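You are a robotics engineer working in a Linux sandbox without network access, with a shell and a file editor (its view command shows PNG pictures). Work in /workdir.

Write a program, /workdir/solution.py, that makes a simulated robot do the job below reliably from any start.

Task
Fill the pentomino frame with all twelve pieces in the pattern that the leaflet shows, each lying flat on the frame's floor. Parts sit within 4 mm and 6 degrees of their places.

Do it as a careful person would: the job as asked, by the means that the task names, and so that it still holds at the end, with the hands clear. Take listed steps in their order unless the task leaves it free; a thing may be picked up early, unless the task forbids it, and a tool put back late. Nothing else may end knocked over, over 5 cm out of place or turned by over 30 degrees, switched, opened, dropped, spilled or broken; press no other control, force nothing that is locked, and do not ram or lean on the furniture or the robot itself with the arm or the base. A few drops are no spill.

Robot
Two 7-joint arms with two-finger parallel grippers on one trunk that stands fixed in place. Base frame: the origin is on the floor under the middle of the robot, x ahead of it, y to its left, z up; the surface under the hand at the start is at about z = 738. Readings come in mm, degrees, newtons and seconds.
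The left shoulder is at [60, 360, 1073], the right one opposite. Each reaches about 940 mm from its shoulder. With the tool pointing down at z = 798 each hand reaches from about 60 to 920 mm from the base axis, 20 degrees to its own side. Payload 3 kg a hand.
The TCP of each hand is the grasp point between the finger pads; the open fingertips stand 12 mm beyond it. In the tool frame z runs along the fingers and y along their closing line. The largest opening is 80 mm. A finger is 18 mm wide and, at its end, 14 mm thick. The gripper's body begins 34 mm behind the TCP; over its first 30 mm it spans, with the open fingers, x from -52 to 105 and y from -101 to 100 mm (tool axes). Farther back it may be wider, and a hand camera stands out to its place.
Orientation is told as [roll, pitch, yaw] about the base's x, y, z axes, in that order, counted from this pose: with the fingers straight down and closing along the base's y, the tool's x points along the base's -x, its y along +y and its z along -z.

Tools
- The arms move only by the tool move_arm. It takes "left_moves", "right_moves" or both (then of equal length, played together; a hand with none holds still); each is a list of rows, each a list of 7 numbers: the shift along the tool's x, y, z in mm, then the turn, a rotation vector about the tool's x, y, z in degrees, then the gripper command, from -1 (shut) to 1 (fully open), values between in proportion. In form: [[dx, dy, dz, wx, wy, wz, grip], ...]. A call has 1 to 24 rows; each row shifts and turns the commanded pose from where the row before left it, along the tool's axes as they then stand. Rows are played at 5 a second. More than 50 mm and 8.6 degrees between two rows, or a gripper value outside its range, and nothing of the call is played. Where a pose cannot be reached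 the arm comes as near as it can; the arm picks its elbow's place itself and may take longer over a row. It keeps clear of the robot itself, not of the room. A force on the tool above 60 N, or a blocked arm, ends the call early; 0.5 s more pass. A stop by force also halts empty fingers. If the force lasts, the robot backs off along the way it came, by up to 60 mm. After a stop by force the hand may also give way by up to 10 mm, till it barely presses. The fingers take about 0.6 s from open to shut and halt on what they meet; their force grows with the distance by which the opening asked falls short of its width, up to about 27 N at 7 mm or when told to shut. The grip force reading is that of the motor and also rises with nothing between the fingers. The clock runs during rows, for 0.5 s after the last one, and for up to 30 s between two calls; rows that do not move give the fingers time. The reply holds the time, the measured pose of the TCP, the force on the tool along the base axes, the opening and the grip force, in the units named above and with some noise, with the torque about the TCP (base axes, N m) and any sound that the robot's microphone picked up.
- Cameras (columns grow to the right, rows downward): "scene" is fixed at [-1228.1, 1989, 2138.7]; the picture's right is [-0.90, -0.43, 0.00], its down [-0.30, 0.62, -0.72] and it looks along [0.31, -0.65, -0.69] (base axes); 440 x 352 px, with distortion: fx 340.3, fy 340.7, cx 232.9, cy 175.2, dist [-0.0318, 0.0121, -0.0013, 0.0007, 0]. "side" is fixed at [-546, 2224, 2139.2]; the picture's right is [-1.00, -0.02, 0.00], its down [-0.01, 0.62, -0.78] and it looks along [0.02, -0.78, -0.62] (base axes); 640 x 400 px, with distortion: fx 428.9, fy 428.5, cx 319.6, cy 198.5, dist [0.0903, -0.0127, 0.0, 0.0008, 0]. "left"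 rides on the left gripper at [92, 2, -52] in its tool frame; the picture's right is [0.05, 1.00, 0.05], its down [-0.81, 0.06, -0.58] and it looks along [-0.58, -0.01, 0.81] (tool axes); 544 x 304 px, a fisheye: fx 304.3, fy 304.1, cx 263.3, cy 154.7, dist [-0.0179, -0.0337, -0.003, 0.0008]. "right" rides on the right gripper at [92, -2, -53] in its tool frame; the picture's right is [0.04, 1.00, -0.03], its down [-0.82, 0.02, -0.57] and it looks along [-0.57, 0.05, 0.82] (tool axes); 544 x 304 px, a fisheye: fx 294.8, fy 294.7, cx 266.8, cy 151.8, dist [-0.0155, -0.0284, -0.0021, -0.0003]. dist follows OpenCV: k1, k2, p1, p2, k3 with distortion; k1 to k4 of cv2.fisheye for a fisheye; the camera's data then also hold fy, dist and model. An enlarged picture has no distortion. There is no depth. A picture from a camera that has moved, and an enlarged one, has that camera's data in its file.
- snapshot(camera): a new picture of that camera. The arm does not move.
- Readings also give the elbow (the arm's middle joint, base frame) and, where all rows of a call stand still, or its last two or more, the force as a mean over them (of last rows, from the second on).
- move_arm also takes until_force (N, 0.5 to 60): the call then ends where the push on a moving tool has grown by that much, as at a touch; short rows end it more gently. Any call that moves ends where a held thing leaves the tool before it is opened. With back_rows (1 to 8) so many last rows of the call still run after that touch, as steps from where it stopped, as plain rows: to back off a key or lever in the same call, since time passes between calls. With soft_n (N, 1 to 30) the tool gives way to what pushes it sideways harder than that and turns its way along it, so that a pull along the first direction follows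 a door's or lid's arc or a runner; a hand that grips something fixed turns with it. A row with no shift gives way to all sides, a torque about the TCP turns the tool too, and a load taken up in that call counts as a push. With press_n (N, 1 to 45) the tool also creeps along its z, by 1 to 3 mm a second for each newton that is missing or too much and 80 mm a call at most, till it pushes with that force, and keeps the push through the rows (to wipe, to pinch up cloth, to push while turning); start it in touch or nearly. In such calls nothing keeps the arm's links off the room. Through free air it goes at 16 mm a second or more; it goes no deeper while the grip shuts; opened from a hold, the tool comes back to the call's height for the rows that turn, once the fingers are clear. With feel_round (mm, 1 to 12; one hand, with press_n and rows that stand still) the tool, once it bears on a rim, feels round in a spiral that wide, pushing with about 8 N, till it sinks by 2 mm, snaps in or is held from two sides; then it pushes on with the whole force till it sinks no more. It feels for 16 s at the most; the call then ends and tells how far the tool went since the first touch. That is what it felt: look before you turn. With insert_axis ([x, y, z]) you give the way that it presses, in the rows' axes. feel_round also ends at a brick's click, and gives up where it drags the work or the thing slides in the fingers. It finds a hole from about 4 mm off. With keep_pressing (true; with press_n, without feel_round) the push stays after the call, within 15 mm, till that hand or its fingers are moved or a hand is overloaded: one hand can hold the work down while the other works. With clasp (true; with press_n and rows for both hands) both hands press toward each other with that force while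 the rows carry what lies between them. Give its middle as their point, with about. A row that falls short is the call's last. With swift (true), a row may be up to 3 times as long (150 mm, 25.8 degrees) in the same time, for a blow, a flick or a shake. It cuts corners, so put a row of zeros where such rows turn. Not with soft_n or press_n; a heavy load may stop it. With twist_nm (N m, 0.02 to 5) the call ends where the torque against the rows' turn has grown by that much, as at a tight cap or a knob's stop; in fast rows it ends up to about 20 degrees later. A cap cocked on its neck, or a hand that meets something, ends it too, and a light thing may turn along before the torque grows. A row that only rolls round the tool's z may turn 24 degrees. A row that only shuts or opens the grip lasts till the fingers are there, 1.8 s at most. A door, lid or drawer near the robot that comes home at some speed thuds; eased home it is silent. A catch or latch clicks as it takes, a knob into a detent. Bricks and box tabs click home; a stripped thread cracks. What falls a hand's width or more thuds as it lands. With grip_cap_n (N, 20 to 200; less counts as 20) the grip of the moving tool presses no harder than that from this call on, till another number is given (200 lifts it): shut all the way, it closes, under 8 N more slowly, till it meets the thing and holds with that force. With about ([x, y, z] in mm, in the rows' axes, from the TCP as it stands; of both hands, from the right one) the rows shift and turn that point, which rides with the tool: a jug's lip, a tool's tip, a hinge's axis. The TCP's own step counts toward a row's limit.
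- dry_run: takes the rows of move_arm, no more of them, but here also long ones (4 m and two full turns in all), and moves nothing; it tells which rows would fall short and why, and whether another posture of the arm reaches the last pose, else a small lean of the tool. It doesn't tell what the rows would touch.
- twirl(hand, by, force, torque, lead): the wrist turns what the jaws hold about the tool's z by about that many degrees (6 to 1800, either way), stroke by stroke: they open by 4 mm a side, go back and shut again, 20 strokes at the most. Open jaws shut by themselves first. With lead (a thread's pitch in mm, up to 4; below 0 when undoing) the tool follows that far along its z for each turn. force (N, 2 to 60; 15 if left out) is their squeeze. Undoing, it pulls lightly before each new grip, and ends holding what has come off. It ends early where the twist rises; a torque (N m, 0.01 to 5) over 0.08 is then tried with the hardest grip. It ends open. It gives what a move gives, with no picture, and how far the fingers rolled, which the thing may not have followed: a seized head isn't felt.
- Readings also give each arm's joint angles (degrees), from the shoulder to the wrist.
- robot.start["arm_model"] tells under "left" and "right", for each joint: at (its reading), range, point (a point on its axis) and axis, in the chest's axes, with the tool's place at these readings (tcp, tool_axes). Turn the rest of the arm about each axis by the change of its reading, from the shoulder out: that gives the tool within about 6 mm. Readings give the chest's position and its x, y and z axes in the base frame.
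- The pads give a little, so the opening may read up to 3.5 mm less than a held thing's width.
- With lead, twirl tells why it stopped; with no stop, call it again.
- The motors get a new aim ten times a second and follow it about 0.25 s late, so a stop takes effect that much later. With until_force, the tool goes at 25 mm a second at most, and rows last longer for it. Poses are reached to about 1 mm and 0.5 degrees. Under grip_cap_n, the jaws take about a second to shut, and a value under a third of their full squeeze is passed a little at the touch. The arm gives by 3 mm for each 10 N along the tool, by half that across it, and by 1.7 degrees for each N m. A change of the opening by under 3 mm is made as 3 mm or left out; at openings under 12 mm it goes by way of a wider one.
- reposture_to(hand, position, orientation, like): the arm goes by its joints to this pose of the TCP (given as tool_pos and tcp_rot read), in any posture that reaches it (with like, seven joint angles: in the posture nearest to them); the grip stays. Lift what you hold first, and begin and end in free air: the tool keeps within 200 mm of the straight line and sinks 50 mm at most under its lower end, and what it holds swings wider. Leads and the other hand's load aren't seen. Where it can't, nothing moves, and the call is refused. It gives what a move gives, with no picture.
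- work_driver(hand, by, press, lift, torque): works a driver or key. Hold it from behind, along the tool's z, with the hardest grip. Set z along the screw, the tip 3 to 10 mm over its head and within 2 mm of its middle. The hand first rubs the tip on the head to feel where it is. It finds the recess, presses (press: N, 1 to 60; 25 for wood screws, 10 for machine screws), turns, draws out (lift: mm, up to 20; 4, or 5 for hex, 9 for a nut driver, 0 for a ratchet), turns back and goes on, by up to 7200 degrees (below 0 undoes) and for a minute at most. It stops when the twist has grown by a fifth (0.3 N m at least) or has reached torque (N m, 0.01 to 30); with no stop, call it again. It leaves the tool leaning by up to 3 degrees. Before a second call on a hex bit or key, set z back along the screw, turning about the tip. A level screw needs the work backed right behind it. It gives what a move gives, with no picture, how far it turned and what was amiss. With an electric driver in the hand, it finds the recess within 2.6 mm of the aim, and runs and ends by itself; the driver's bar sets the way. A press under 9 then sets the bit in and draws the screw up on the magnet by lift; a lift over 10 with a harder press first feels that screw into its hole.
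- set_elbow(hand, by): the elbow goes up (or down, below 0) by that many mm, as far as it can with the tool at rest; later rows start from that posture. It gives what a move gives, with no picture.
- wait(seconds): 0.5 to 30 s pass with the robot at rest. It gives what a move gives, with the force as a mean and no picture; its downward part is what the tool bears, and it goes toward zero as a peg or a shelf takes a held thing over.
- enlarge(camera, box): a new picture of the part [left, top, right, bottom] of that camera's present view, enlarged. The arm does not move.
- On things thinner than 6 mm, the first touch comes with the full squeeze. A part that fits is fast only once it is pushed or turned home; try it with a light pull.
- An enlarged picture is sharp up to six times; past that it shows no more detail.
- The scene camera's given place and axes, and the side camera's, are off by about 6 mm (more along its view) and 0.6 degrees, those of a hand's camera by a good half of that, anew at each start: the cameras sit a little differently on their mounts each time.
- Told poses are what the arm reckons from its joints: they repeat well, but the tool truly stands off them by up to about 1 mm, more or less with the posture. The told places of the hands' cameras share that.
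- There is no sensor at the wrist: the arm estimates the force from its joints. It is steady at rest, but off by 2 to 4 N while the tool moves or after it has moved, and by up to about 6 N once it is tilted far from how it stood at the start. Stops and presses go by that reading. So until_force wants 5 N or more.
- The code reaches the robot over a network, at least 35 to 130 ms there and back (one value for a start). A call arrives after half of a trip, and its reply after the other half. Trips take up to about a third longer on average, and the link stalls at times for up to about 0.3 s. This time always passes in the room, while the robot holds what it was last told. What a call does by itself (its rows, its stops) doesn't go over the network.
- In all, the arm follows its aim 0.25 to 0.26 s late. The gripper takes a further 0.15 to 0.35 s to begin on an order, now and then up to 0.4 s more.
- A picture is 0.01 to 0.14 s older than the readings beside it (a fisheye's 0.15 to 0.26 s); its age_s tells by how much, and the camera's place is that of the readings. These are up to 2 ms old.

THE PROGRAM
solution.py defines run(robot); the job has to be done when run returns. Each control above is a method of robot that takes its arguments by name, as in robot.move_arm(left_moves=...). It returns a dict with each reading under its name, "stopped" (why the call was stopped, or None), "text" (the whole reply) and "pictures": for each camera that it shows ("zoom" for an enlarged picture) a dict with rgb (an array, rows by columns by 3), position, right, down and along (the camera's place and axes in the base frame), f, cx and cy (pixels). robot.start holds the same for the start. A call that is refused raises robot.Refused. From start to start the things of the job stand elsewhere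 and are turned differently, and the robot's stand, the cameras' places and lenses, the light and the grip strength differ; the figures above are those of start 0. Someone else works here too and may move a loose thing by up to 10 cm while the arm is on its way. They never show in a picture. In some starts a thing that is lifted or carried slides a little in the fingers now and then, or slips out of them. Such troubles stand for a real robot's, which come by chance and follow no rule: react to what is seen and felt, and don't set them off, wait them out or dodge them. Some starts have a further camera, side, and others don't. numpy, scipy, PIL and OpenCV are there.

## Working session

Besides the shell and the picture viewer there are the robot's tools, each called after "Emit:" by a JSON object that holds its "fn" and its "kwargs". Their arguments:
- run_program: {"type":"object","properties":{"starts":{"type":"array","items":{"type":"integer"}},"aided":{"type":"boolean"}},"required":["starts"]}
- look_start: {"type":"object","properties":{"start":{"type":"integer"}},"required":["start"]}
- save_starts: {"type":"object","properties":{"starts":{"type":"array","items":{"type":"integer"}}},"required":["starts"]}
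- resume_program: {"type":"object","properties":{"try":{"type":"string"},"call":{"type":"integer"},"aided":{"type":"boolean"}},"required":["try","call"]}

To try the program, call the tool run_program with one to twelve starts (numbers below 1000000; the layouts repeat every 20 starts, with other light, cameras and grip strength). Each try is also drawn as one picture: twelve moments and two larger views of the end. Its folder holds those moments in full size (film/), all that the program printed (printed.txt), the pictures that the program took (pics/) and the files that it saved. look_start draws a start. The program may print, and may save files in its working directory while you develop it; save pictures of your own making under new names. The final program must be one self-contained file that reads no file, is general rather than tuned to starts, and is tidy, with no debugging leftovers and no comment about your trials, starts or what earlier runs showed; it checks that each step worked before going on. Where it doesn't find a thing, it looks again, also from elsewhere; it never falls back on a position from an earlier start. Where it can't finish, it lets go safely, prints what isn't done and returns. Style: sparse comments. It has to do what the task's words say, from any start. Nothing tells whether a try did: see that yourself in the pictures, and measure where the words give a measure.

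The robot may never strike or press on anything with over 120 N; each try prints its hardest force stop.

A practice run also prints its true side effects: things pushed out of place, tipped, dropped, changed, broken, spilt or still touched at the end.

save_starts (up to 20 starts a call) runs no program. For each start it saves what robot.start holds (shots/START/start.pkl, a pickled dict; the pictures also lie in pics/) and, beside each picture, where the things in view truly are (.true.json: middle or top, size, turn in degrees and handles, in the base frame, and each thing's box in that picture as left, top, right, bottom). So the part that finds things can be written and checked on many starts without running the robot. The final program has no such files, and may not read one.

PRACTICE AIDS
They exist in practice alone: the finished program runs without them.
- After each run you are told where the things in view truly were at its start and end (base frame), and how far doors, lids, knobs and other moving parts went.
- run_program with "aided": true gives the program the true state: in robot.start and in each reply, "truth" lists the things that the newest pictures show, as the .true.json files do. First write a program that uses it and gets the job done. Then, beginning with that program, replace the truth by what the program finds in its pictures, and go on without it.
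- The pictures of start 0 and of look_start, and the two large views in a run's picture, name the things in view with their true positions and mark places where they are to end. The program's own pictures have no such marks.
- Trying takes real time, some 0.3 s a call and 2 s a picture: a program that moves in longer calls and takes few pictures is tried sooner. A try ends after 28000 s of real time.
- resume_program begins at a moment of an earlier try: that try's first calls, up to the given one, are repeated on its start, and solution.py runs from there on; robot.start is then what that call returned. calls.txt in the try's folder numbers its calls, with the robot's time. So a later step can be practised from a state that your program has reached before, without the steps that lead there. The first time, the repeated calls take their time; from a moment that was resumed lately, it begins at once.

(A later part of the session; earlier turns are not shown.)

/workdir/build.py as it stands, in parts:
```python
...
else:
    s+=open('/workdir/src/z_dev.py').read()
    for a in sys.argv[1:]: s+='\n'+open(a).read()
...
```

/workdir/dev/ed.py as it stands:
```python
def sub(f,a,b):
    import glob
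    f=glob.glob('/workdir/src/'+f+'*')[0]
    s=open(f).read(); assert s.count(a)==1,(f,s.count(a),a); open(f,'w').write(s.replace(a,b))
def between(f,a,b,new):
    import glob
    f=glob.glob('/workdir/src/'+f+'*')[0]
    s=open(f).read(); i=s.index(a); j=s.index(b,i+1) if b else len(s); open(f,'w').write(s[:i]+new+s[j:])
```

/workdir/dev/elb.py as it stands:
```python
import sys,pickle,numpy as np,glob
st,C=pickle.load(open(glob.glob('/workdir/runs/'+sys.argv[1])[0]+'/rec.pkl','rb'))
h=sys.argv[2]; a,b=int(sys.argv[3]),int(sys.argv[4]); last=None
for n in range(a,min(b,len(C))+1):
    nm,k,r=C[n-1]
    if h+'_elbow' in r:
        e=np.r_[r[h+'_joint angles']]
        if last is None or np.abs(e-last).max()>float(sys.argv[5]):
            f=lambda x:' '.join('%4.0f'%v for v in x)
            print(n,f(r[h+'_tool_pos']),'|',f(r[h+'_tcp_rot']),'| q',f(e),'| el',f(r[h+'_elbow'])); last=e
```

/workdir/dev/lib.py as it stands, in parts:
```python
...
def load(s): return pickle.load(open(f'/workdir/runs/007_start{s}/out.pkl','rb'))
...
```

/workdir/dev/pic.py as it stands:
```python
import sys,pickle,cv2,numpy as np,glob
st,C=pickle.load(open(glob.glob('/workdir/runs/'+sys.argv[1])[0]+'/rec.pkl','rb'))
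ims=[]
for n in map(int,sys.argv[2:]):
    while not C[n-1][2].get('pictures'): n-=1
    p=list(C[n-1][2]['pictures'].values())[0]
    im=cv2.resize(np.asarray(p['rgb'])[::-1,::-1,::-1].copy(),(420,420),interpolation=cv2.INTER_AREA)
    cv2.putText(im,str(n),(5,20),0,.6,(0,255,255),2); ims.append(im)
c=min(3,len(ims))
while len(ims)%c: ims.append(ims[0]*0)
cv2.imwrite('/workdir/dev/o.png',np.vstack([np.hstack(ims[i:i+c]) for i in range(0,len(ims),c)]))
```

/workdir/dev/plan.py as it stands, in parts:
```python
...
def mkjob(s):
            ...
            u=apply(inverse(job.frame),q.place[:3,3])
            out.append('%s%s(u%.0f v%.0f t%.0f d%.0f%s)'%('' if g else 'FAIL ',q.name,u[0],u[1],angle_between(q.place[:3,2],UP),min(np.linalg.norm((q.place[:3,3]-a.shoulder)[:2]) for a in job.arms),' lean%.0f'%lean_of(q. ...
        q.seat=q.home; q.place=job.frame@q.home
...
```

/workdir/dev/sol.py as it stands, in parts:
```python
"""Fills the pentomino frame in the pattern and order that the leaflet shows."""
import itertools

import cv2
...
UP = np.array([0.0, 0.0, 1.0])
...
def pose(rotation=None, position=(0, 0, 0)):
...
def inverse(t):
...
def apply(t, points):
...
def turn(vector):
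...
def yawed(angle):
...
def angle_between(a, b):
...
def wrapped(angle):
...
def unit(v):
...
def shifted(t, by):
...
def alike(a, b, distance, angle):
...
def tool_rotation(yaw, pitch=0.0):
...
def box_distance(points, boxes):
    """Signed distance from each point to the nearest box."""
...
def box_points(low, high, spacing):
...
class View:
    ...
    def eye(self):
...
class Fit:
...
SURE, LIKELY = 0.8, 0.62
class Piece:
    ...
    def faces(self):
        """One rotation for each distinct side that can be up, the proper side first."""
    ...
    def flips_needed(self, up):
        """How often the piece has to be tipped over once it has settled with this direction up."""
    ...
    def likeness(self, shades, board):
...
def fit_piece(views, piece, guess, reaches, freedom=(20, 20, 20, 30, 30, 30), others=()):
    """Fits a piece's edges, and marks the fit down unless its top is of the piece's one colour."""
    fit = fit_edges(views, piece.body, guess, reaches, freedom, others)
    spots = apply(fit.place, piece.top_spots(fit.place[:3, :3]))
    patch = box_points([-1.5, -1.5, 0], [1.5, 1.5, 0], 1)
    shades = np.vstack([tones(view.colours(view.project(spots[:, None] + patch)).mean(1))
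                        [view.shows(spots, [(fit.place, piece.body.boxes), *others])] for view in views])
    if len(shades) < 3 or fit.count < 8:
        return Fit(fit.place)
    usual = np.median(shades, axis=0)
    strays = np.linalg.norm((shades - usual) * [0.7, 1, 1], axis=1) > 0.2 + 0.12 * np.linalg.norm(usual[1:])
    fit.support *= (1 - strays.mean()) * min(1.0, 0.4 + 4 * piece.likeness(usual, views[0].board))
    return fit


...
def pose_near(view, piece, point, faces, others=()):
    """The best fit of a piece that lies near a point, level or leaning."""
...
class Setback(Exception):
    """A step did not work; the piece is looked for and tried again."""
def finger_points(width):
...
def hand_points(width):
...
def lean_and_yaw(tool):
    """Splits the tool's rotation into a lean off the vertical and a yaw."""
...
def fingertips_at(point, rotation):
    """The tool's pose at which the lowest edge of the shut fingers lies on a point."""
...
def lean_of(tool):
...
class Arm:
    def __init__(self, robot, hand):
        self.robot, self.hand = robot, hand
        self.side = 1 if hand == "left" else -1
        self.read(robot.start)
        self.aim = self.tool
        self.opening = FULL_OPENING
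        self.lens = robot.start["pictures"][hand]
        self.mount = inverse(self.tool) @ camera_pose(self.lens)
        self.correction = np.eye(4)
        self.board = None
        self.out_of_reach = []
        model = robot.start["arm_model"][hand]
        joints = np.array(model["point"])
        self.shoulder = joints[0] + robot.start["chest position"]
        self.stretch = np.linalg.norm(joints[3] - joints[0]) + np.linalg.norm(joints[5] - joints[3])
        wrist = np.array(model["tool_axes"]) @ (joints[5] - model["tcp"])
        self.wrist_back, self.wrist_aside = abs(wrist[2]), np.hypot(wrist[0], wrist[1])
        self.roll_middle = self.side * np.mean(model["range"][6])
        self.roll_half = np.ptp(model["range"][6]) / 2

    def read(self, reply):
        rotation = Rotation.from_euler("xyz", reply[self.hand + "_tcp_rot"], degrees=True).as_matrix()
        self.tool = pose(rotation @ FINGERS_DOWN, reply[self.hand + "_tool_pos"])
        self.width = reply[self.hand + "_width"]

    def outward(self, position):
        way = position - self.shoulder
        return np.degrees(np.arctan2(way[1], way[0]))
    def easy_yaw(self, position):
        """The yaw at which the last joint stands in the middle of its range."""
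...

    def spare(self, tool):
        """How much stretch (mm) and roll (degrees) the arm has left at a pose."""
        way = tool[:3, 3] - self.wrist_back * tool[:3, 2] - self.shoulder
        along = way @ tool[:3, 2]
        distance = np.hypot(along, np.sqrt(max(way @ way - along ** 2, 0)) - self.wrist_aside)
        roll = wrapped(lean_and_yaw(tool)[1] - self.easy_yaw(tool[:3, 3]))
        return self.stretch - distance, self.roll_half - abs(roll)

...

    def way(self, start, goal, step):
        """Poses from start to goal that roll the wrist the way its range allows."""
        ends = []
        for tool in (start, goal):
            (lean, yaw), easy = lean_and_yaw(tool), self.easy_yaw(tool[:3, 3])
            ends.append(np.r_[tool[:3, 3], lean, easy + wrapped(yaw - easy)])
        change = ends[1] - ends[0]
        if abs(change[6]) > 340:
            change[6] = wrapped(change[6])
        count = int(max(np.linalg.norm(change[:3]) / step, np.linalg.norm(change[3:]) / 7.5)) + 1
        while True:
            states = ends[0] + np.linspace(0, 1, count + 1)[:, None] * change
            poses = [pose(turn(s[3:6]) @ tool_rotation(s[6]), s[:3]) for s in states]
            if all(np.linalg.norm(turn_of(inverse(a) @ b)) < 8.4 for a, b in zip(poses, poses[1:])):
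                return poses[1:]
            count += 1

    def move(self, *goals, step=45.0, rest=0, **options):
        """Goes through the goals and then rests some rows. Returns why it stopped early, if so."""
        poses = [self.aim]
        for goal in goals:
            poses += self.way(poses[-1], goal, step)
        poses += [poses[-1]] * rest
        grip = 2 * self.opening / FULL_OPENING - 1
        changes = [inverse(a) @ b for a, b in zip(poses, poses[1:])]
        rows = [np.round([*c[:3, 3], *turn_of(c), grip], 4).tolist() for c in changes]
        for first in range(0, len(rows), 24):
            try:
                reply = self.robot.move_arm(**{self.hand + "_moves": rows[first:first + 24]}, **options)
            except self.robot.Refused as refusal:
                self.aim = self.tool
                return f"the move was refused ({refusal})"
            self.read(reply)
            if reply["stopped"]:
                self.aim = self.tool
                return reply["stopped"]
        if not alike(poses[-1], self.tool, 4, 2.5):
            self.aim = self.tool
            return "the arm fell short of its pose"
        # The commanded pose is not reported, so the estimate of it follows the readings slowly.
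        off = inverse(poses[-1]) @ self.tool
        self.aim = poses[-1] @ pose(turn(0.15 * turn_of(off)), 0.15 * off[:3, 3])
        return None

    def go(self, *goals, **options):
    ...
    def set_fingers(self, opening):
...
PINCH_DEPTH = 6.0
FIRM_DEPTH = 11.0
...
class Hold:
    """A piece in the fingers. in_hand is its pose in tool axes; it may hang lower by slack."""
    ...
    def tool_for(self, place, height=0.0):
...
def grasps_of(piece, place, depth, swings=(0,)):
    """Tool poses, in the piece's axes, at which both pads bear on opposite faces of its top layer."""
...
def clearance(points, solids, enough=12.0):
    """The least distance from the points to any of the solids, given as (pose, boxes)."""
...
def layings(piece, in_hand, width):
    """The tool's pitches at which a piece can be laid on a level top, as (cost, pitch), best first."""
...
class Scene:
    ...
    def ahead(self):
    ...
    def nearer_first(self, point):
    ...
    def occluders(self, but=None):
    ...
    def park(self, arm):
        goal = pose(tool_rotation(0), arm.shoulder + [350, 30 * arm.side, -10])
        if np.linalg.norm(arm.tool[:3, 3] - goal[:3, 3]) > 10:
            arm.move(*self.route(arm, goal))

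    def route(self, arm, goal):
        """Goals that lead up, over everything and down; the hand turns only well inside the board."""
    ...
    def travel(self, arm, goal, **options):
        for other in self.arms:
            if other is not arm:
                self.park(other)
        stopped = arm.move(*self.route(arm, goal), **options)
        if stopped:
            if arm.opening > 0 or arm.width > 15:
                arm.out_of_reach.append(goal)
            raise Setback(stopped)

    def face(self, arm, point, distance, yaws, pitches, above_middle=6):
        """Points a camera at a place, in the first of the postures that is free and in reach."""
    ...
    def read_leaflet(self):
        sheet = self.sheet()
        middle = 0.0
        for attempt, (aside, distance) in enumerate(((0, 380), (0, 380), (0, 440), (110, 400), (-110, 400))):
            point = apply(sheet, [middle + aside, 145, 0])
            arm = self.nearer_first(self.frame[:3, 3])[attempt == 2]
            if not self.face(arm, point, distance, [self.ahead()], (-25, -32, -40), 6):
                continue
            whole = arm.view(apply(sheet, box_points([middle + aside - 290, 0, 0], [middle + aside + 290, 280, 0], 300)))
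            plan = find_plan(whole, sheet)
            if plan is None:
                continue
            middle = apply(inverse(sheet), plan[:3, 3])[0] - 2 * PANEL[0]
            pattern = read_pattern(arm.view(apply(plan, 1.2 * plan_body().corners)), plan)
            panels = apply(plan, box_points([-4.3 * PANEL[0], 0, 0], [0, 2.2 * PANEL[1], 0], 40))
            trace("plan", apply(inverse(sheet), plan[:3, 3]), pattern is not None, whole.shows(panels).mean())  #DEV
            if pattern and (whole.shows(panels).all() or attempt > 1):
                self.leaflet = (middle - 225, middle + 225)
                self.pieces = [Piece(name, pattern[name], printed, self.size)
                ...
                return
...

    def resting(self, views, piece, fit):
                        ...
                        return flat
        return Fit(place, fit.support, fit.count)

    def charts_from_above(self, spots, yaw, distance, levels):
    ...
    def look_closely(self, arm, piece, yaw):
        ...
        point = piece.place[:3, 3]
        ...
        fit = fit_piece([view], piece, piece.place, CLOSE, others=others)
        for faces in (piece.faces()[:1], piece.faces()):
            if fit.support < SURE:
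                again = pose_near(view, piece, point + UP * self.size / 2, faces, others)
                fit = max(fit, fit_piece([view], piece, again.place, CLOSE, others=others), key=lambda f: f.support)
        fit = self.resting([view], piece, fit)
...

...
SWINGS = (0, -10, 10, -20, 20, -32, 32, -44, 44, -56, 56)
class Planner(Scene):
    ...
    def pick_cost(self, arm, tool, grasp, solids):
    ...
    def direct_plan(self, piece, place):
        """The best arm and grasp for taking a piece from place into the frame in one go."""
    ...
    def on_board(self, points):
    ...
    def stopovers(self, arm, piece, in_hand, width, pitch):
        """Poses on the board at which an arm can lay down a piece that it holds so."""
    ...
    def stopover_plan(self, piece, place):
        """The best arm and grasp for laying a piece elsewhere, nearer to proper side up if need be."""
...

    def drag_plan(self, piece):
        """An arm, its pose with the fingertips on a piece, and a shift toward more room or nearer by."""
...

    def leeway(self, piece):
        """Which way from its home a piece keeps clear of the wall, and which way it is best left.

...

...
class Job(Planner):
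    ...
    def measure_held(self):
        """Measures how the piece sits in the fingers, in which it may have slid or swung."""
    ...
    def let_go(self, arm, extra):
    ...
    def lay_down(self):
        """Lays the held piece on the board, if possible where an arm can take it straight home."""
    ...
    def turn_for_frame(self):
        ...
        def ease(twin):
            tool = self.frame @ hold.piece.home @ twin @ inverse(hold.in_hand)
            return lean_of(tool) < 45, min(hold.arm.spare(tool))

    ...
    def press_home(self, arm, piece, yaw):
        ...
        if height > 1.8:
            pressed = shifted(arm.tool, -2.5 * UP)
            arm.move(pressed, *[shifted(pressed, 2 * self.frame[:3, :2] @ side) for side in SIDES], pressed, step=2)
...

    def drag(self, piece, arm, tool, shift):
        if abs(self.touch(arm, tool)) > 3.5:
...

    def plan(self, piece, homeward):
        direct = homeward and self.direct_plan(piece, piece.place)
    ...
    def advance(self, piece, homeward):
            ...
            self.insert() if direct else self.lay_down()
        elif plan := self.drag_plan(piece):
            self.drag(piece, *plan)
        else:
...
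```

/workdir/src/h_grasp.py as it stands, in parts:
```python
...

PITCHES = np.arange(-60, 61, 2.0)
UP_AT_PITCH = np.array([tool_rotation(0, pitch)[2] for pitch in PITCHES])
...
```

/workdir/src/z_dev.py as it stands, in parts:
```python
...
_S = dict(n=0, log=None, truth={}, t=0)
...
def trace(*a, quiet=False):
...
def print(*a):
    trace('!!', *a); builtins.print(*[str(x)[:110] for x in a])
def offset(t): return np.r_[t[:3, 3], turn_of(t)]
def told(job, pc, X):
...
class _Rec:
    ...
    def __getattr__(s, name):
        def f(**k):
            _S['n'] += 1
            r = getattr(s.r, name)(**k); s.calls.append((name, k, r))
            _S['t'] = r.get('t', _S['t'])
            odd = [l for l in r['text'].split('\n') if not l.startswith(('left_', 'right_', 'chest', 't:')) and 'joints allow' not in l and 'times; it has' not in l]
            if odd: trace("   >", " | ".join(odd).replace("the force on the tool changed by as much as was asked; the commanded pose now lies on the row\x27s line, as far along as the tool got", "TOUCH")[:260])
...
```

```bash
cd /workdir && grep -E " > " runs/009_start13/log.txt | grep -v "changed by as much" | grep -v -E "> stops so far: [0-9]$" | cut -c1-200 | head -8; grep -E "found N" runs/009_start13/log.txt; cd dev; python3 elb.py 009_start0 left 25 50 12; python3 - <<'E'
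import pickle
for run in ('009_start0','009_start13'):
    st,C=pickle.load(open(f'/workdir/runs/{run}/rec.pkl','rb')); last=None
    for n,(nm,k,r) in enumerate(C,1):
        if 'left_elbow' in r and r['left_elbow'][1]>490 and (last is None or n>last+6): last=n; print(run,n,r['left_tool_pos'],r['left_tcp_rot'],r['left_joint angles'])
E
python3 pic.py 009_start13 43 67 95 139 339 354
```

```text
416    > stops so far: 1, the hardest at 60 N | stopped in row 6 (left hand): the force on the tool passed its limit at 60 N (the readings are from after the stop); the commanded 
417    > stops so far: 1, the hardest at 60 N
418    > stops so far: 1, the hardest at 60 N
420    > stops so far: 1, the hardest at 60 N
421    > stops so far: 1, the hardest at 60 N
422    > stops so far: 1, the hardest at 60 N
424    > stops so far: 1, the hardest at 60 N
425    > stops so far: 1, the hardest at 60 N
40 found N 0.94 (484 267 739) yaw -163 tilt 2
52 found N 0.89 (484 267 737) yaw -163 tilt 2
64 found N 0.89 (484 267 737) yaw -163 tilt 2
107 found N 0.87 (484 267 737) yaw -163 tilt 2
122 found N 0.92 (483 266 734) yaw -163 tilt 5
137 found N 0.87 (487 269 758) yaw -163 tilt 12
26  591   54  788 |   -0    0    6 | q   24   36    6  112   -6   32   40 | el  288  249 1279
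29  711   71 1079 |    0  -25    6 | q   27   18   -1   99  -19   42   44 | el  220  280 1346
32  535  368 1118 |    0   10    6 | q   10   -8  -10  119   -1   79    6 | el   96  369 1398
34  557  158 1118 |    0   10    6 | q   19    2    2  108    4   79   25 | el  146  328 1387
36  410  390 1063 |   -0    0   -0 | q    9  -36  -13  153   -8   62    2 | el  -56  396 1376
42  792  241  844 |    0    0    6 | q   14   50   -6   76    6   54   12 | el  349  298 1212
48  705  311  783 |    0   -0    6 | q   10   42   -6  104    7   35    6 | el  328  321 1255
50  711  320  843 |   -0   -0   31 | q   14   36  -12  104   10   42   28 | el  306  314 1282
009_start0 493 [412.4, 390.2, 1062.5] [-0.1, 0.3, -0.3] [43.6, -47.4, -43.4, 150.8, -32.1, 71.0, 22.5]
009_start13 348 [409.5, 390.7, 1063.4] [0.1, 0.0, 0.1] [33.5, -42.7, -35.0, 152.1, -25.1, 67.2, 16.7]
009_start13 435 [408.7, 388.8, 1063.8] [0.0, -0.3, 0.1] [41.4, -47.5, -41.4, 151.8, -31.2, 70.1, 22.1]
009_start13 458 [409.6, 389.1, 1062.5] [-0.4, -0.3, -0.1] [39.3, -46.2, -40.1, 152.1, -29.5, 68.8, 20.3]
009_start13 481 [410.8, 389.5, 1062.4] [0.0, 0.2, 0.0] [43.9, -48.0, -43.4, 151.1, -32.6, 71.2, 23.3]
009_start13 495 [410.2, 390.2, 1062.5] [-0.1, -0.4, -0.2] [43.6, -48.8, -43.4, 151.6, -33.2, 70.9, 23.3]
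009_start13 502 [410.3, 390.5, 1062.8] [0.0, -0.2, -0.1] [43.7, -48.5, -43.4, 151.4, -33.0, 71.2, 23.3]
009_start13 509 [410.0, 390.8, 1062.8] [0.0, -0.2, -0.1] [43.6, -48.5, -43.4, 151.4, -33.0, 71.1, 23.2]
009_start13 516 [410.1, 390.8, 1062.8] [0.0, -0.2, -0.1] [43.6, -48.5, -43.4, 151.4, -33.0, 71.1, 23.2]
009_start13 523 [410.0, 390.8, 1062.8] [0.0, -0.2, -0.1] [43.6, -48.5, -43.4, 151.4, -33.0, 71.1, 23.2]
009_start13 538 [410.5, 389.8, 1062.7] [0.0, -0.3, -0.1] [47.8, -51.6, -46.4, 151.1, -36.5, 73.3, 26.4]
009_start13 569 [410.4, 389.6, 1062.6] [-0.2, -0.1, 0.0] [43.2, -48.1, -43.0, 151.4, -32.4, 70.7, 23.0]
009_start13 592 [409.3, 389.8, 1062.3] [-0.1, -0.2, 0.0] [40.6, -46.8, -41.0, 151.9, -30.6, 69.6, 21.3]
009_start13 608 [409.3, 387.8, 1064.1] [0.1, -0.1, 0.0] [33.7, -43.1, -34.9, 152.2, -25.2, 67.3, 16.9]
```

View /workdir/dev/o.png

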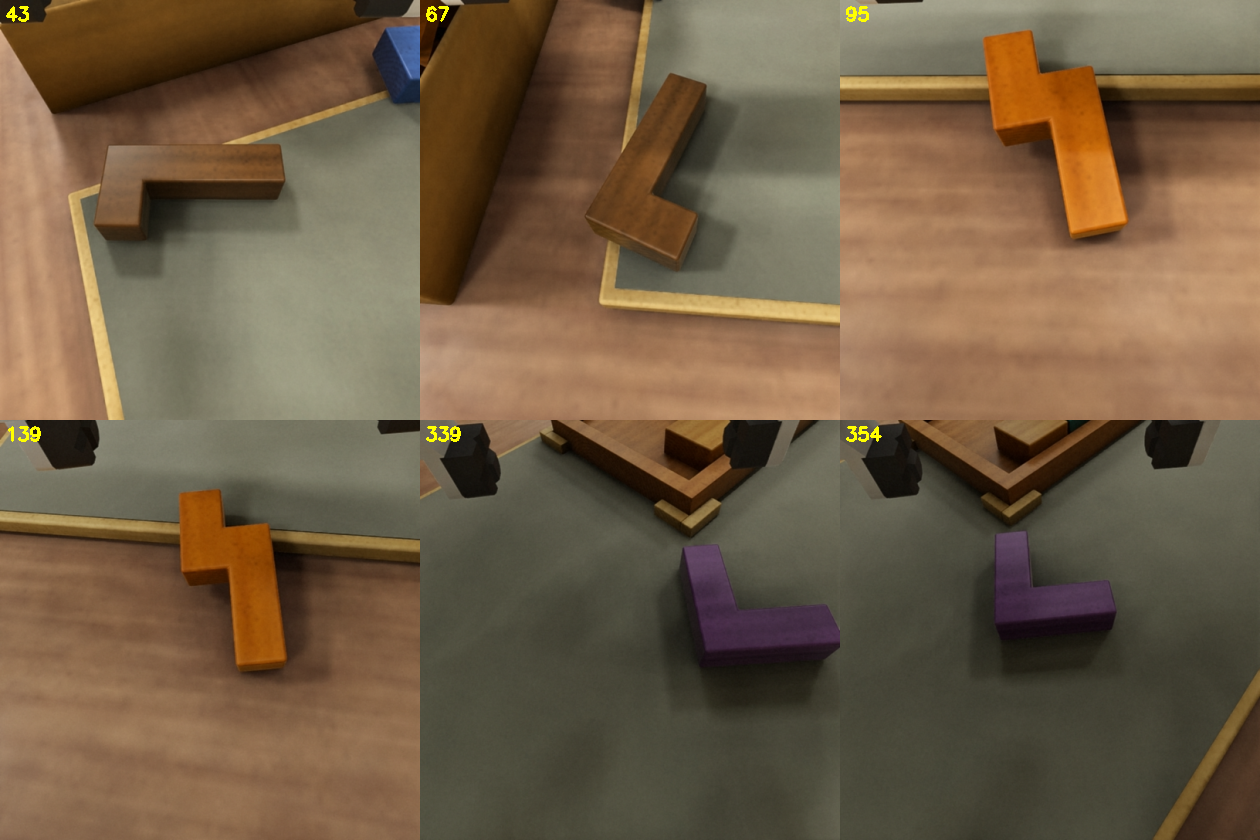

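```bash
cd /workdir/dev && cat > rd.py <<'E'
import sys,pickle,glob
st,C=pickle.load(open(glob.glob('/workdir/runs/'+sys.argv[1])[0]+'/rec.pkl','rb')); h=sys.argv[2]
for n in map(int,sys.argv[3:]):
    nm,k,r=C[n-1]
    if h+'_tool_pos' in r: print(n,nm[:4],r['t'],r[h+'_tool_pos'],r[h+'_tcp_rot'],r[h+'_force'],r[h+'_width'],len(k.get(h+'_moves',[])),k.get('until_force'),[round(x) for x in r[h+'_joint angles']],(r['stopped'] or '')[:70])
E
python3 rd.py 009_start13 left 413 414 415 416 417 423 424 425 446 447 448;python3 rd.py 009_start0 left 47 48 49; grep -E "passed its limit" ../runs/009_start13/log.txt | cut -c1-60
```

```text
413 move 602.7 [833.0, 105.0, 816.0] [0.1, -15.2, 4.2] [1.1, -0.6, -0.2] 0.0 1 None [41, 69, -37, 62, 37, 46, 10] 
414 move 603.9 [832.9, 105.2, 805.1] [0.1, -15.1, 4.2] [0.3, 0.4, 0.5] 0.0 3 10 [41, 70, -37, 61, 37, 45, 10] 
415 move 606.1 [833.2, 103.9, 790.3] [0.1, -15.1, 4.2] [-1.0, -0.5, 2.6] 0.0 7 6.0 [40, 72, -36, 60, 37, 45, 10] stopped in row 7 (left hand): the force on the tool changed by as much
416 move 607.8 [818.0, 107.5, 789.5] [0.5, -15.2, 4.0] [1.8, -1.6, 0.2] 0.0 16 25 [43, 69, -36, 67, 38, 42, 9] stopped in row 6 (left hand): the force on the tool passed its limit a
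417 move 608.8 [817.6, 106.2, 809.1] [0.4, -15.2, 4.0] [0.2, -1.9, -1.5] 0.0 2 None [43, 66, -36, 68, 37, 43, 9] 
423 move 618.6 [834.5, 106.5, 790.3] [-0.5, -15.0, 4.1] [0.2, -0.3, 0.0] 0.0 7 6.0 [39, 71, -34, 60, 36, 44, 10] stopped in row 7 (left hand): the force on the tool changed by as much
424 move 622.8 [756.2, 126.9, 789.5] [0.2, -15.0, 4.4] [2.5, -0.4, -1.4] 0.0 18 25 [48, 57, -33, 89, 38, 31, 4] 
425 move 623.8 [755.4, 126.0, 809.8] [0.3, -14.9, 4.4] [0.7, 0.1, -1.7] 0.0 2 None [49, 54, -34, 90, 36, 32, 5] 
446 move 656.5 [833.9, 110.8, 790.4] [-0.1, -14.8, 4.4] [0.1, -0.7, 2.0] 0.0 7 6.0 [38, 71, -33, 60, 34, 44, 11] stopped in row 7 (left hand): the force on the tool changed by as much
447 move 660.7 [755.7, 131.2, 788.7] [0.3, -15.2, 3.8] [3.0, 0.9, -1.4] 0.0 18 25 [47, 56, -32, 90, 37, 30, 4] 
448 move 661.7 [755.2, 132.0, 808.9] [0.3, -15.1, 3.8] [1.6, 0.1, -2.7] 0.0 2 None [48, 54, -33, 91, 36, 31, 4] 
47 move 79.4 [783.6, 233.9, 783.1] [0.1, 0.0, 5.7] [1.5, -2.0, 0.7] 0.0 7 6.0 [14, 55, -6, 77, 6, 48, 12] stopped in row 7 (left hand): the force on the tool changed by as much
48 move 84.5 [705.4, 310.9, 782.8] [0.1, -0.2, 6.2] [3.8, -4.6, 6.6] 0.0 23 25 [10, 42, -6, 104, 7, 35, 6] 
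49 move 85.5 [704.3, 310.9, 802.1] [0.1, 0.0, 6.2] [-0.3, -0.4, -0.2] 0.0 2 None [10, 39, -6, 104, 6, 37, 6] 
416    > stops so far: 1, the hardest at 60 N | stopped in r
550    > stops so far: 2, the hardest at 60 N | stopped in r
```

```bash
cd /workdir/dev && cat > e4.py <<'E'
from ed import *
# ---- arm posture
sub('g_','''        self.stretch = np.linalg.norm(joints[3] - joints[0]) + np.linalg.norm(joints[5] - joints[3])
''','''        self.upper_arm, self.forearm = np.linalg.norm(joints[[3, 5]] - joints[[0, 3]], axis=1)
        self.crook = np.arccos(abs(unit(joints[5] - joints[3]) @ model["axis"][4]))
''')
sub('g_','''        self.width = reply[self.hand + "_width"]
''','''        self.width = reply[self.hand + "_width"]
        self.elbow = np.array(reply[self.hand + "_elbow"])
        self.twist = abs(reply[self.hand + "_joint angles"][2])
''')
between('g_','    def spare(self','    def way(','''    def posture(self, tool):
        """With the elbow up: the wrist from the shoulder, the wrist's link, and how far it is bent."""
        axis = tool[:3, 2]
        forearm = flange = tool[:3, 3] - self.wrist_back * axis - self.shoulder
        bend = 90.0
        for _ in range(3):
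            link = unit(forearm - (forearm @ axis) * axis)
            wrist = flange - self.wrist_aside * link
            length, out = np.linalg.norm(wrist), unit(wrist * [1, 1, 0])
            spread = (self.forearm ** 2 + length ** 2 - self.upper_arm ** 2) / (2 * self.forearm * length)
            slope = np.arcsin(-wrist[2] / length) + np.arccos(min(spread, 1)) + self.crook
            forearm = np.cos(slope) * out - np.sin(slope) * UP
            bend = min(bend, np.degrees(np.arcsin(-axis @ (np.sin(slope) * out + np.cos(slope) * UP))))
        return wrist, link, bend

    def spare(self, tool):
        """How much stretch (mm), roll and bend of the wrist (degrees) the arm has left at a pose.

        A wrist that is nearly straight can lean the tool sideways only by swinging the elbow out.
        """
        wrist, link, bend = self.posture(tool)
        sideways = np.degrees(np.arcsin(abs(tool[:3, 2] @ unit(np.cross(UP, wrist)))))
        upright = wrapped(lean_and_yaw(tool)[1] - self.easy_yaw(tool[:3, 3]))
        roll = -np.degrees(np.arctan2(link @ tool[:3, 1], -link @ tool[:3, 0])) - self.roll_middle
        roll = max(abs(upright), abs(upright + wrapped(roll - upright)))
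        return (self.upper_arm + self.forearm - np.linalg.norm(wrist),
                self.roll_half - roll - 0.3 * sideways, bend - 0.4 * sideways)

    def reaches(self, tool, margin=8):
        stretch, roll, bend = self.spare(tool)
        return (stretch > margin and roll > 14 and bend > 4
                and not any(alike(tool, failed, 45, 15) for failed in self.out_of_reach))

    def raise_elbow(self):
        """Brings the elbow back over the arm, away from the room, if it has drifted aside."""
        if abs(unit(np.cross(UP, self.posture(self.tool)[0])) @ (self.elbow - self.shoulder)) > 55:
            before = self.elbow  #DEV
            with contextlib.suppress(self.robot.Refused):
                self.read(self.robot.set_elbow(hand=self.hand, by=200))
            trace("elbow", self.hand, before, self.elbow, unit(np.cross(UP, self.posture(self.tool)[0])) @ (self.elbow - self.shoulder), offset(inverse(self.aim) @ self.tool))  #DEV

    def untwist(self):
        """Undoes the drift of the joints, with the tool upright in free air."""
        if self.twist > 20:
            before = self.twist  #DEV
            with contextlib.suppress(self.robot.Refused):
                self.read(self.robot.reposture_to(hand=self.hand, position=self.tool[:3, 3].tolist(),
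                                                  orientation=[0, 0, 0], like=[0, -25, 0, 145, 0, 60, 0]))
                self.aim = self.tool
            trace("untwist", self.hand, before, self.twist)  #DEV

''')
sub('a_','import itertools\n','import contextlib\nimport itertools\n')
sub('g_','''        for first in range(0, len(rows), 24):
            try:
                reply = self.robot.move_arm(**{self.hand + "_moves": rows[first:first + 24]}, **options)
''','''        first = 0
        while first < len(rows):
            leaning = [angle_between(poses[first][:3, 2], p[:3, 2]) > 21 for p in poses[first + 1:first + 25]]
            last = first + [*leaning, True].index(True)
            if first:
                self.raise_elbow()
            try:
                reply = self.robot.move_arm(**{self.hand + "_moves": rows[first:last]}, **options)
''')
sub('g_','''                return reply["stopped"]
''','''                return reply["stopped"]
            first = last
''')
sub('i_','''            arm.move(*self.route(arm, goal))

    def route''','''            arm.raise_elbow()
            if not arm.move(*self.route(arm, goal)):
                arm.untwist()

    def route''')
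sub('i_','''            if other is not arm:
                self.park(other)
''','''            if other is not arm or (arm.twist > 60 and not self.held):
                self.park(other)
        arm.raise_elbow()
''')
sub('i_','[self.ahead()], (-25, -32, -40), 6):','yaws, (-25, -18, -10, -32, -40), 6):')
sub('i_','''            if not self.face(arm, point, distance, yaws, (-25,''','''            yaws = (self.ahead(), (self.ahead() + arm.outward(point)) / 2)
            if not self.face(arm, point, distance, yaws, (-25,''')
sub('k_','min(hold.arm.spare(tool))','min(hold.arm.spare(tool)[:2])')
# ---- vision
sub('f_','''    fit.support *= (1 - strays.mean()) * min(1.0, 0.4 + 4 * piece.likeness(usual, views[0].board))
''','''    # From near by the edges tell enough, and a sheen on the varnish should not count for much.
    weight = 0.3 if np.linalg.norm(fit.place[:3, 3] - views[0].eye) < 250 else 1.0
    fit.support *= (1 - weight * strays.mean()) * min(1.0, 0.35 + 4 * piece.likeness(usual, views[0].board))
''')
sub('i_','''        return Fit(place, fit.support, fit.count)
''','''        if np.linalg.norm(place[:3, 3] - eye) > 300:
            # From afar the distance is unsure, so the piece is moved along the line of sight till it rests.
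            solids = self.solids(piece)
            along = (shifted(place, slide * (place[:3, 3] - eye)) for slide in np.arange(-0.07, 0.04, 0.003))
            place = next((p for p in along if clearance(apply(p, piece.sketch.points), solids) < 0.5), place)
        return Fit(place, fit.support, fit.count)
''')
sub('i_','''        for faces in (piece.faces()[:1], piece.faces()):
            if fit.support < SURE:
                again = pose_near(view, piece, point + UP * self.size / 2, faces, others)
''','''        for faces, top in itertools.product((piece.faces()[:1], piece.faces()), (0.5, 1.1, -0.1)):
            if fit.support < SURE:
                again = pose_near(view, piece, point + UP * top * self.size, faces, others)
''')
# ---- push
between('j_','    def drag_plan','    def leeway','''    def push_plan(self, piece):
        """An arm, its pose with the shut fingers behind a piece, and a push toward more room or nearer by."""
        solids, neighbours, hand = self.solids(piece), self.occluders(piece), hand_points(0)
        middle, corners = piece.place[:3, 3], apply(piece.place, piece.body.corners) + 3 * UP
        needed = min(2.5, clearance(corners, neighbours) - 0.5)

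        def cost(shift):
            far = min(np.linalg.norm((middle + shift - arm.shoulder)[:2]) for arm in self.arms)
            behind = apply(inverse(self.frame), middle + shift)[1]
            return (max(far, 750) + max(behind, 140) + 0.1 * np.linalg.norm(shift)
                    + 100 * (not self.on_board(corners + shift)) - 2 * clearance(corners + shift, neighbours, 25))

        def free(arm, tool):
            return arm.reaches(tool) and clearance(apply(tool, hand), solids) > 2.5

        shifts = []
        for way in range(0, 360, 15):
            steps = (length * yawed(way)[:, 0] for length in range(10, 71, 10))
            steps = list(itertools.takewhile(lambda s: clearance(corners + s, neighbours) > needed, steps))
            shifts += sorted(steps, key=cost)[:1]
        choices = itertools.product(shifts, (0, -10, 10, -20, 20, -32, 32))
        for shift, aside in sorted(choices, key=lambda choice: cost(choice[0]) + 2 * abs(choice[1])):
            way = unit(shift)
            line = middle + aside * np.cross(UP, way) + np.arange(-70, 40, 2.0)[:, None] * way
            if clearance(line, [(piece.place, piece.body.boxes)]) > -3:
                continue
            for pitch, yaw in itertools.product((0, -15, -24, -31), (0, -10, 10, -20, 20, -45, 45, -90, 90)):
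                tool = fingertips_at(np.zeros(3), tool_rotation(self.ahead() + yaw, pitch))
                fingers = apply(inverse(piece.place), apply(tool, finger_points(0)) + line[:, None])
                tool = shifted(tool, line[np.argmax(box_distance(fingers, piece.body.boxes).min(1) < 6.5)])
                for arm in self.nearer_first(middle):
                    if (not any(alike(tool, failed, 8, 12) for failed in self.failed_picks)
                            and all(free(arm, shifted(tool, share * shift)) for share in np.linspace(0, 1, 8))):
                        return arm, tool, shift + 4 * way
        return None

''')
between('k_','    def drag(','    def plan(','''    def push(self, piece, arm, tool, shift):
        arm.opening = 0.0
        self.travel(arm, shifted(tool, 25 * UP), rest=1)
        arm.set_fingers(0)
        self.failed_picks.append(tool)
        trace("push", piece.name, arm.hand, tool[:3, 3], shift, "lean", lean_of(tool))  #DEV
        arm.go(tool, step=5, until_force=8)
        arm.move(shifted(tool, shift), step=5, until_force=10)
        piece.place = shifted(piece.place, (arm.tool[:3, 3] - tool[:3, 3]) * [0.8, 0.8, 0])
        clear = shifted(arm.aim, -4 * unit(shift))
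        arm.move(clear, shifted(clear, 25 * UP), step=12)

''')
sub('k_','''self.drag_plan(piece):
            self.drag(piece, *plan)''','''self.push_plan(piece):
            self.push(piece, *plan)''')
sub('k_','-2.5 * UP)','-1.5 * UP)')
s=open('plan.py').read().replace('drag_plan','push_plan'); open('plan.py','w').write(s)
E
python3 e4.py; cat > t.py <<'E'
from plan import *
import pickle
for run in ('009_start0','009_start2'):
    st,C=pickle.load(open(f'/workdir/runs/{run}/rec.pkl','rb'))
    class R: start=st
    for h in ('left','right'):
        a=Arm(R,h); last=None;k=0
        for n,(nm,kk,r) in enumerate(C[:183],1):
            if h+'_elbow' in r:
                a.read(r); q=np.array(r[h+'_joint angles'])
                if (last is None or np.abs(q-last).max()>45) and lean_of(a.tool)>8: last=q; print(n,h,np.round(q),np.round(a.spare(a.tool)),'true roll margin',round(min(q[6]+209,119-q[6])),round(unit(np.cross(UP, a.posture(a.tool)[0])) @ (a.elbow - a.shoulder)))
E
python3 t.py | head -24; python3 plan.py 0 1 2 3 4 5 6 7 8 9 > p1.txt & sleep 1; python3 plan.py 10 11 12 13 14 15 16 17 18 19 > p2.txt; wait; cat p1.txt p2.txt | grep '('
```

```text
17 left [16. 31. 12. 86.  5. 80. 31.] [93. 82. 73.] true roll margin 88 20
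2 right [18. 17. 12. 94.  1. 78. 29.] [118.  88.  75.] true roll margin 90 -15
5 left [26. 39. 11. 70. -2. 80. 29.] [51. 90. 78.] true roll margin 90 18
2 right [16. 16. 15. 96.  1. 77. 31.] [125.  87.  74.] true roll margin 88 -17
173 right [  5.  33.  -4. 118. -59.  43. -41.] [216. 100.   3.] true roll margin 160 10
180 right [ -61.   44.   64.  138. -162.   26.  -58.] [ 307. -141.  -54.] true roll margin 150 -221
0 FAIL L(u-164 v211 t0 d734 drag [-37.    64.09   0.  ] lean0) W(u411 v-59 t17 d515 lean7) 2s
2 N(u-188 v177 t0 d806 lean10) F(u414 v47 t18 d577 lean26) FAIL I(u-27 v227 t0 d862 drag [  3.62 -13.52   0.  ] lean24) 8s
3 P(u-279 v155 t0 d793 lean10) W(u-141 v167 t0 d807 lean10) 1s
4 FAIL Z(u-142 v197 t0 d861 drag [-37.    64.09   0.  ] lean24) Y(u328 v-107 t16 d450 lean18) 6s
9 V(u-134 v167 t0 d827 lean10) 1s
11 U(u-51 v196 t0 d846 lean32) Z(u-211 v186 t0 d829 lean20) Y(u271 v-120 t12 d451 lean2) 2s
12 X(u-233 v204 t0 d856 lean32) I(u-41 v154 t0 d809 lean20) 1s
13 FAIL I(u-53 v212 t0 d808 drag [-64.09 -37.     0.  ] lean15) 2s
14 Z(u-159 v174 t0 d837 lean20) 1s
15 L(u-156 v198 t0 d792 lean20) F(u410 v119 t20 d701 lean19) I(u-46 v175 t0 d815 lean10) 2s
16 T(u200 v210 t0 d803 lean20) V(u-3 v188 t0 d840 lean20) 2s
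17 F(u411 v56 t21 d574 lean28) Z(u-184 v181 t0 d845 lean20) I(u-77 v158 t0 d828 lean20) 2s
18 F(u404 v119 t19 d672 lean26) T(u-164 v192 t0 d735 lean0) 2s
19 U(u-326 v-105 t26 d500 lean6) 1s
```

```bash
cd /workdir/dev && cat > e5.py <<'E'
from ed import *
sub('g_','''        return (self.upper_arm + self.forearm - np.linalg.norm(wrist),
                self.roll_half - roll - 0.3 * sideways, bend - 0.4 * sideways)
''','''        stretch = self.upper_arm + self.forearm - np.linalg.norm(wrist)
        return stretch, self.roll_half - roll - 0.3 * sideways, bend - sideways * min(0.4, stretch / 300)
''')
sub('j_','''            for pitch, yaw in itertools.product((0, -15, -24, -31), (0, -10, 10, -20, 20, -45, 45, -90, 90)):
                tool = fingertips_at(np.zeros(3), tool_rotation(self.ahead() + yaw, pitch))
''','''            for pitch, yaw in itertools.product((0, -15, -28, 36, 46), (0, -10, 10, -20, 20, -45, 45, -90, 90)):
                tool = fingertips_at(np.zeros(3), tool_rotation(self.ahead() + yaw + 180 * (pitch > 0), pitch))
''')
sub('j_','return arm.reaches(tool) and clearance(apply(tool, hand), solids) > 2.5','return arm.reaches(tool, 6) and clearance(apply(tool, hand), solids) > 2.5')
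E
python3 e5.py; cat > sim.py <<'E'
from plan import *
def simpush(q,tool,shift):
    X=q.place; F=apply(tool,np.vstack([finger_points(0),box_points([-9,-14,-4],[9,14,12],3)])); n=int(np.linalg.norm(shift)); w=unit(shift)
    c2=(q.centres**2).sum(1).mean()*0.8+40
    for k in range(n):
        for _ in range(4):
            P=F+w*(k+1); L=apply(inverse(X),P); d=box_distance(L,q.body.boxes); i=d.argmin()
            if d[i]>0.5: break
            g=np.array([box_distance(apply(inverse(X),P[i]+e*.1)[None],q.body.boxes)[0]-d[i] for e in np.eye(3)])*[1,1,0]
            nrm=-unit(g); f=unit(nrm+0.8*w); r=(P[i]-X[:3,3])*[1,1,0]; om=np.cross(r,f)[2]/c2
            a=(0.6-d[i])/max(0.3,(f+om*np.cross(UP,r))@nrm)
            X=pose(yawed(np.degrees(a*om))@X[:3,:3],X[:3,3]+a*f)
    return X
def settle(job,q,X):
    up=X[2,:3]; ax=np.abs(up).argmax(); f=X[:3,ax]*np.sign(up[ax]); R=turn(unit(np.cross(f,UP))*angle_between(f,UP))@X[:3,:3]
    return pose(R,[X[0,3],X[1,3],job.frame[2,3]-(q.body.corners@R[2]).min()])
def solve(job,q):
    out=[]; job.failed_picks=[]
    for step in range(8):
        arm,g,direct=job.plan(q,True)
        if direct: return True,out
        if g:
            arm.width=g.width; job.held=h=Hold(arm,q,inverse(g.on_piece)); l0=lean_of(q.place@g.on_piece); q.place=None
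            pl=next(job.resting_places(h)); job.held=None
            q.place=settle(job,q,pl); out.append('stop(%.0f>%.0f,res%.0f,f%d)'%(l0,lean_of(pl@g.on_piece),np.degrees(np.arccos(min(1,np.abs(pl[2,:3]).max()))),q.flips_needed(q.place[2,:3])))
        else:
            p=job.push_plan(q)
            if not p: return False,out+['NONE']
            job.failed_picks.append(p[1]); q.place=simpush(q,p[1],p[2]); out.append('push(%.0f %.0f l%.0f)'%(*p[2][:2],lean_of(p[1])))
    return False,out
if __name__=='__main__':
    mode=sys.argv[1]; rng=np.random.default_rng(int(sys.argv[2])); N=int(sys.argv[3]); ok=0
    for it in range(N):
        s=int(rng.integers(20)); k=int(rng.integers(12))
        if mode=='given': s,k=[(0,0),(2,10),(4,6),(13,10)][it]
        job=mkjob(s); q=job.pieces[k]
        while mode!='given':
            if mode=='far': X=job.frame@pose(yawed(rng.uniform(0,360)),[rng.uniform(-330,330),rng.uniform(180,228),job.size/2])
            else:
                f=q.faces(); R=f[rng.integers(len(f))]
                X=settle(job,q,job.frame@pose(yawed(rng.uniform(0,360))@R,[rng.uniform(-330,330),rng.uniform(-60,170),0]))
                if q.flips_needed(X[2,:3]) in ((0,3) if len(f)>1 else ()): continue
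            if clearance(apply(X,q.sketch.points),job.occluders(q),20)>10 and min(np.linalg.norm((X[:3,3]-a.shoulder)[:2]) for a in job.arms)<868: q.place=X; break
        for p in job.pieces[:k]: p.seat=p.home; p.place=job.frame@p.home
        u=apply(inverse(job.frame),q.place[:3,3]); d=min(np.linalg.norm((q.place[:3,3]-a.shoulder)[:2]) for a in job.arms); f0=q.flips_needed(q.place[2,:3]); t0=time.time()
        r,out=solve(job,q); ok+=r
        if not r or len(out)>(2 if mode=='far' else 0): print(it,s,q.name,'u%.0f v%.0f d%.0f f%d'%(u[0],u[1],d,f0),'ok' if r else 'FAILED',*out,'%.0fs'%(time.time()-t0),flush=True)
    print(ok,'of',N)
E
cat > e6.py <<'E'
from ed import *
between('j_','    def stopover_plan','    def push_plan','''    def stopover_plan(self, piece, place):
        """The best (cost, arm, grasp) for laying a piece elsewhere, tipped toward its proper side."""
        solids, plans = self.solids(piece), []
        for depth in (FIRM_DEPTH, PINCH_DEPTH):
            for grasp, arm in itertools.product(grasps_of(piece, place, depth, SWINGS), self.arms):
                cost = self.pick_cost(arm, place @ grasp.on_piece, grasp, solids) + 4 * (FIRM_DEPTH - depth)
                if np.isfinite(cost):
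                    plans += [(cost + more, arm, grasp, pitch)
                              for more, pitch in layings(piece, inverse(grasp.on_piece), grasp.width)[:12:5]]
        for cost, arm, grasp, pitch in sorted(plans, key=lambda plan: plan[0])[:40]:
            if next(self.stopovers(arm, piece, inverse(grasp.on_piece), grasp.width, pitch), None) is not None:
                return cost, arm, grasp
        return np.inf, self.nearer_first(place[:3, 3])[0], None

    def resting_places(self, hold):
        """Places for laying down a held piece; first those from which it is soonest home."""
        piece = hold.piece
        for _, pitch in layings(piece, hold.in_hand, hold.width)[::5]:
            places = list(itertools.islice(self.stopovers(hold.arm, piece, hold.in_hand, hold.width, pitch), 150))
            if places and piece.flips_needed(places[0][2, :3]):
                yield min(places[:24:3], key=lambda place: self.stopover_plan(piece, place)[0])
            else:
                yield from (place for place in places if self.direct_plan(piece, place))
            yield from places

''')
between('k_','    def lay_down','    def lower','''    def lay_down(self):
        hold, taken = self.held, []
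        for place in self.resting_places(hold):
            if any(alike(place, other, 70, 181) for other in taken):
                continue
            trace("lay", told(self, hold.piece, place), "lean", lean_of(hold.tool_for(place)))  #DEV
            self.travel(hold.arm, hold.tool_for(place, 25 + hold.slack), step=35)
            hold.arm.move(hold.tool_for(place, -0.5), step=4, until_force=8)
            if hold.slack or hold.place()[2, 3] < place[2, 3] + 8:
                return self.let_go(hold.arm, 10)
            self.stale = True
            taken.append(place)
            self.measure_held()
        raise Setback("there is no room to lay it down")

''')
between('k_','    def plan(','    def advance','''    def plan(self, piece, homeward):
        """The arm, the grasp or None, and whether that grasp takes the piece into the frame."""
        direct = homeward and self.direct_plan(piece, piece.place)
        return (*direct, True) if direct else (*self.stopover_plan(piece, piece.place)[1:], False)

''')
E
python3 e6.py; export OMP_NUM_THREADS=1; (python3 sim.py given 0 4; python3 sim.py flip 0 20) > p1.txt 2>&1 & sleep 1; timeout 500 python3 sim.py far 1 80 > p2.txt 2>&1; wait; cat p1.txt p2.txt
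```

```text
0 0 L u-164 v211 d734 f0 ok push(-37 64 l0) 2s
1 2 I u-27 v227 d862 f0 ok push(-37 -64 l46) stop(32>32,res0,f0) 7s
2 4 Z u-142 v197 d861 f0 ok push(-37 64 l36) stop(10>10,res0,f0) 5s
3 13 I u-53 v212 d808 f0 ok push(-71 19 l15) 1s
4 of 4
0 17 P u-319 v127 d782 f1 ok stop(0>0,res0,f1) stop(32>52,res6,f0) 13s
1 5 P u-328 v137 d740 f1 ok stop(10>10,res0,f1) stop(32>52,res6,f0) 13s
2 18 Z u328 v166 d709 f2 ok stop(32>52,res6,f1) stop(44>44,res2,f0) 11s
3 12 F u-275 v132 d777 f2 ok stop(10>10,res0,f2) stop(32>58,res0,f1) stop(44>44,res2,f0) 11s
4 4 F u248 v-47 d509 f1 ok stop(32>54,res4,f0) 1s
5 13 F u-133 v95 d670 f1 ok stop(32>34,res24,f0) 1s
6 1 I u-39 v160 d773 f1 ok stop(32>54,res4,f0) 2s
7 12 U u170 v54 d648 f1 ok stop(20>56,res14,f0) 2s
8 18 T u83 v161 d730 f1 ok stop(32>52,res6,f0) 2s
9 8 P u-291 v28 d594 f1 ok stop(32>54,res4,f0) 2s
10 2 T u314 v118 d651 f1 ok stop(32>54,res4,f0) 2s
11 0 X u252 v57 d637 f1 ok stop(44>44,res2,f0) 2s
12 5 P u111 v160 d753 f2 ok stop(0>0,res0,f2) stop(32>58,res0,f1) stop(32>54,res4,f0) 16s
13 17 Z u142 v-22 d560 f1 ok stop(32>54,res4,f0) 2s
14 2 V u-222 v95 d719 f1 ok stop(20>58,res12,f0) 2s
15 12 F u326 v120 d701 f1 ok stop(20>60,res10,f0) 2s
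16 2 T u197 v14 d575 f1 ok stop(32>54,res4,f0) 2s
17 12 W u-145 v-16 d674 f1 ok stop(44>44,res2,f0) 1s
18 19 I u-282 v-56 d548 f1 ok stop(44>44,res2,f0) 2s
19 9 U u314 v-35 d496 f1 ok stop(20>56,res14,f0) 2s
20 of 20
72 12 F u16 v218 d847 f0 ok push(-17 29 l36) push(-0 -14 l36) stop(32>32,res0,f0) 2s
80 of 80
```

```bash
cd /workdir && sed -i 's/PITCHES = np.arange(-60, 61, 2.0)/PITCHES = np.arange(-54, 55, 2.0)/' src/h_grasp.py
cat > dev/res.py <<'E'
import sys,glob,re,pickle,numpy as np
for d in sorted(glob.glob('/workdir/runs/%s_*'%sys.argv[1])):
    L=open(d+'/log.txt').read().splitlines()
    extra=''
    if len(sys.argv)<3:
        st,C=pickle.load(open(d+'/rec.pkl','rb')); R=[r for _,_,r in C if 'left_elbow' in r]
        extra='elbow %.0f %.0f'%(max(r['left_elbow'][1] for r in R),min(r['right_elbow'][1] for r in R))
        extra+=' '+' '.join('%s %d'%(k,sum(l.split()[1:2]==[k] for l in L)) for k in ('entry','hover','lay','push','elbow','untwist'))
        extra+=' '+' '.join(l for l in R[-1]['text'].split('\n') if 'so far' in l)
    print('==',d.split('/')[-1],re.sub(r'\.\d+','',L[-1]),extra); k=0
    for l in L:
        if re.search(sys.argv[2] if len(sys.argv)>2 else '!! (?!All)|CRASH|Error|leant|limit',l):
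            k+=1
            if k<12 or len(sys.argv)>2: print('  ',l[:150])
E
python3 - <<'E'
s=open('/workdir/src/z_dev.py').read()
s=s.replace("""    trace('!!', *a); builtins.print(*[str(x)[:110] for x in a])""","""    trace('!!', *a)
    if not str(a[0]).startswith(('Piece', 'Laying')): builtins.print(*a)""")
s=s.replace("and 'times; it has' not in l]","and 'times; it has' not in l and 'so far' not in l and 'as much as was asked' not in l]")
s=s.replace("""            r = getattr(s.r, name)(**k); s.calls""","""            try: r = getattr(s.r, name)(**k)
            except s.Refused as e:
                _S['n'] -= 1; trace('!! REFUSED', name, e); raise
            s.calls""")
open('/workdir/src/z_dev.py','w').write(s)
E
python3 build.py
```

```text
(no output)
```

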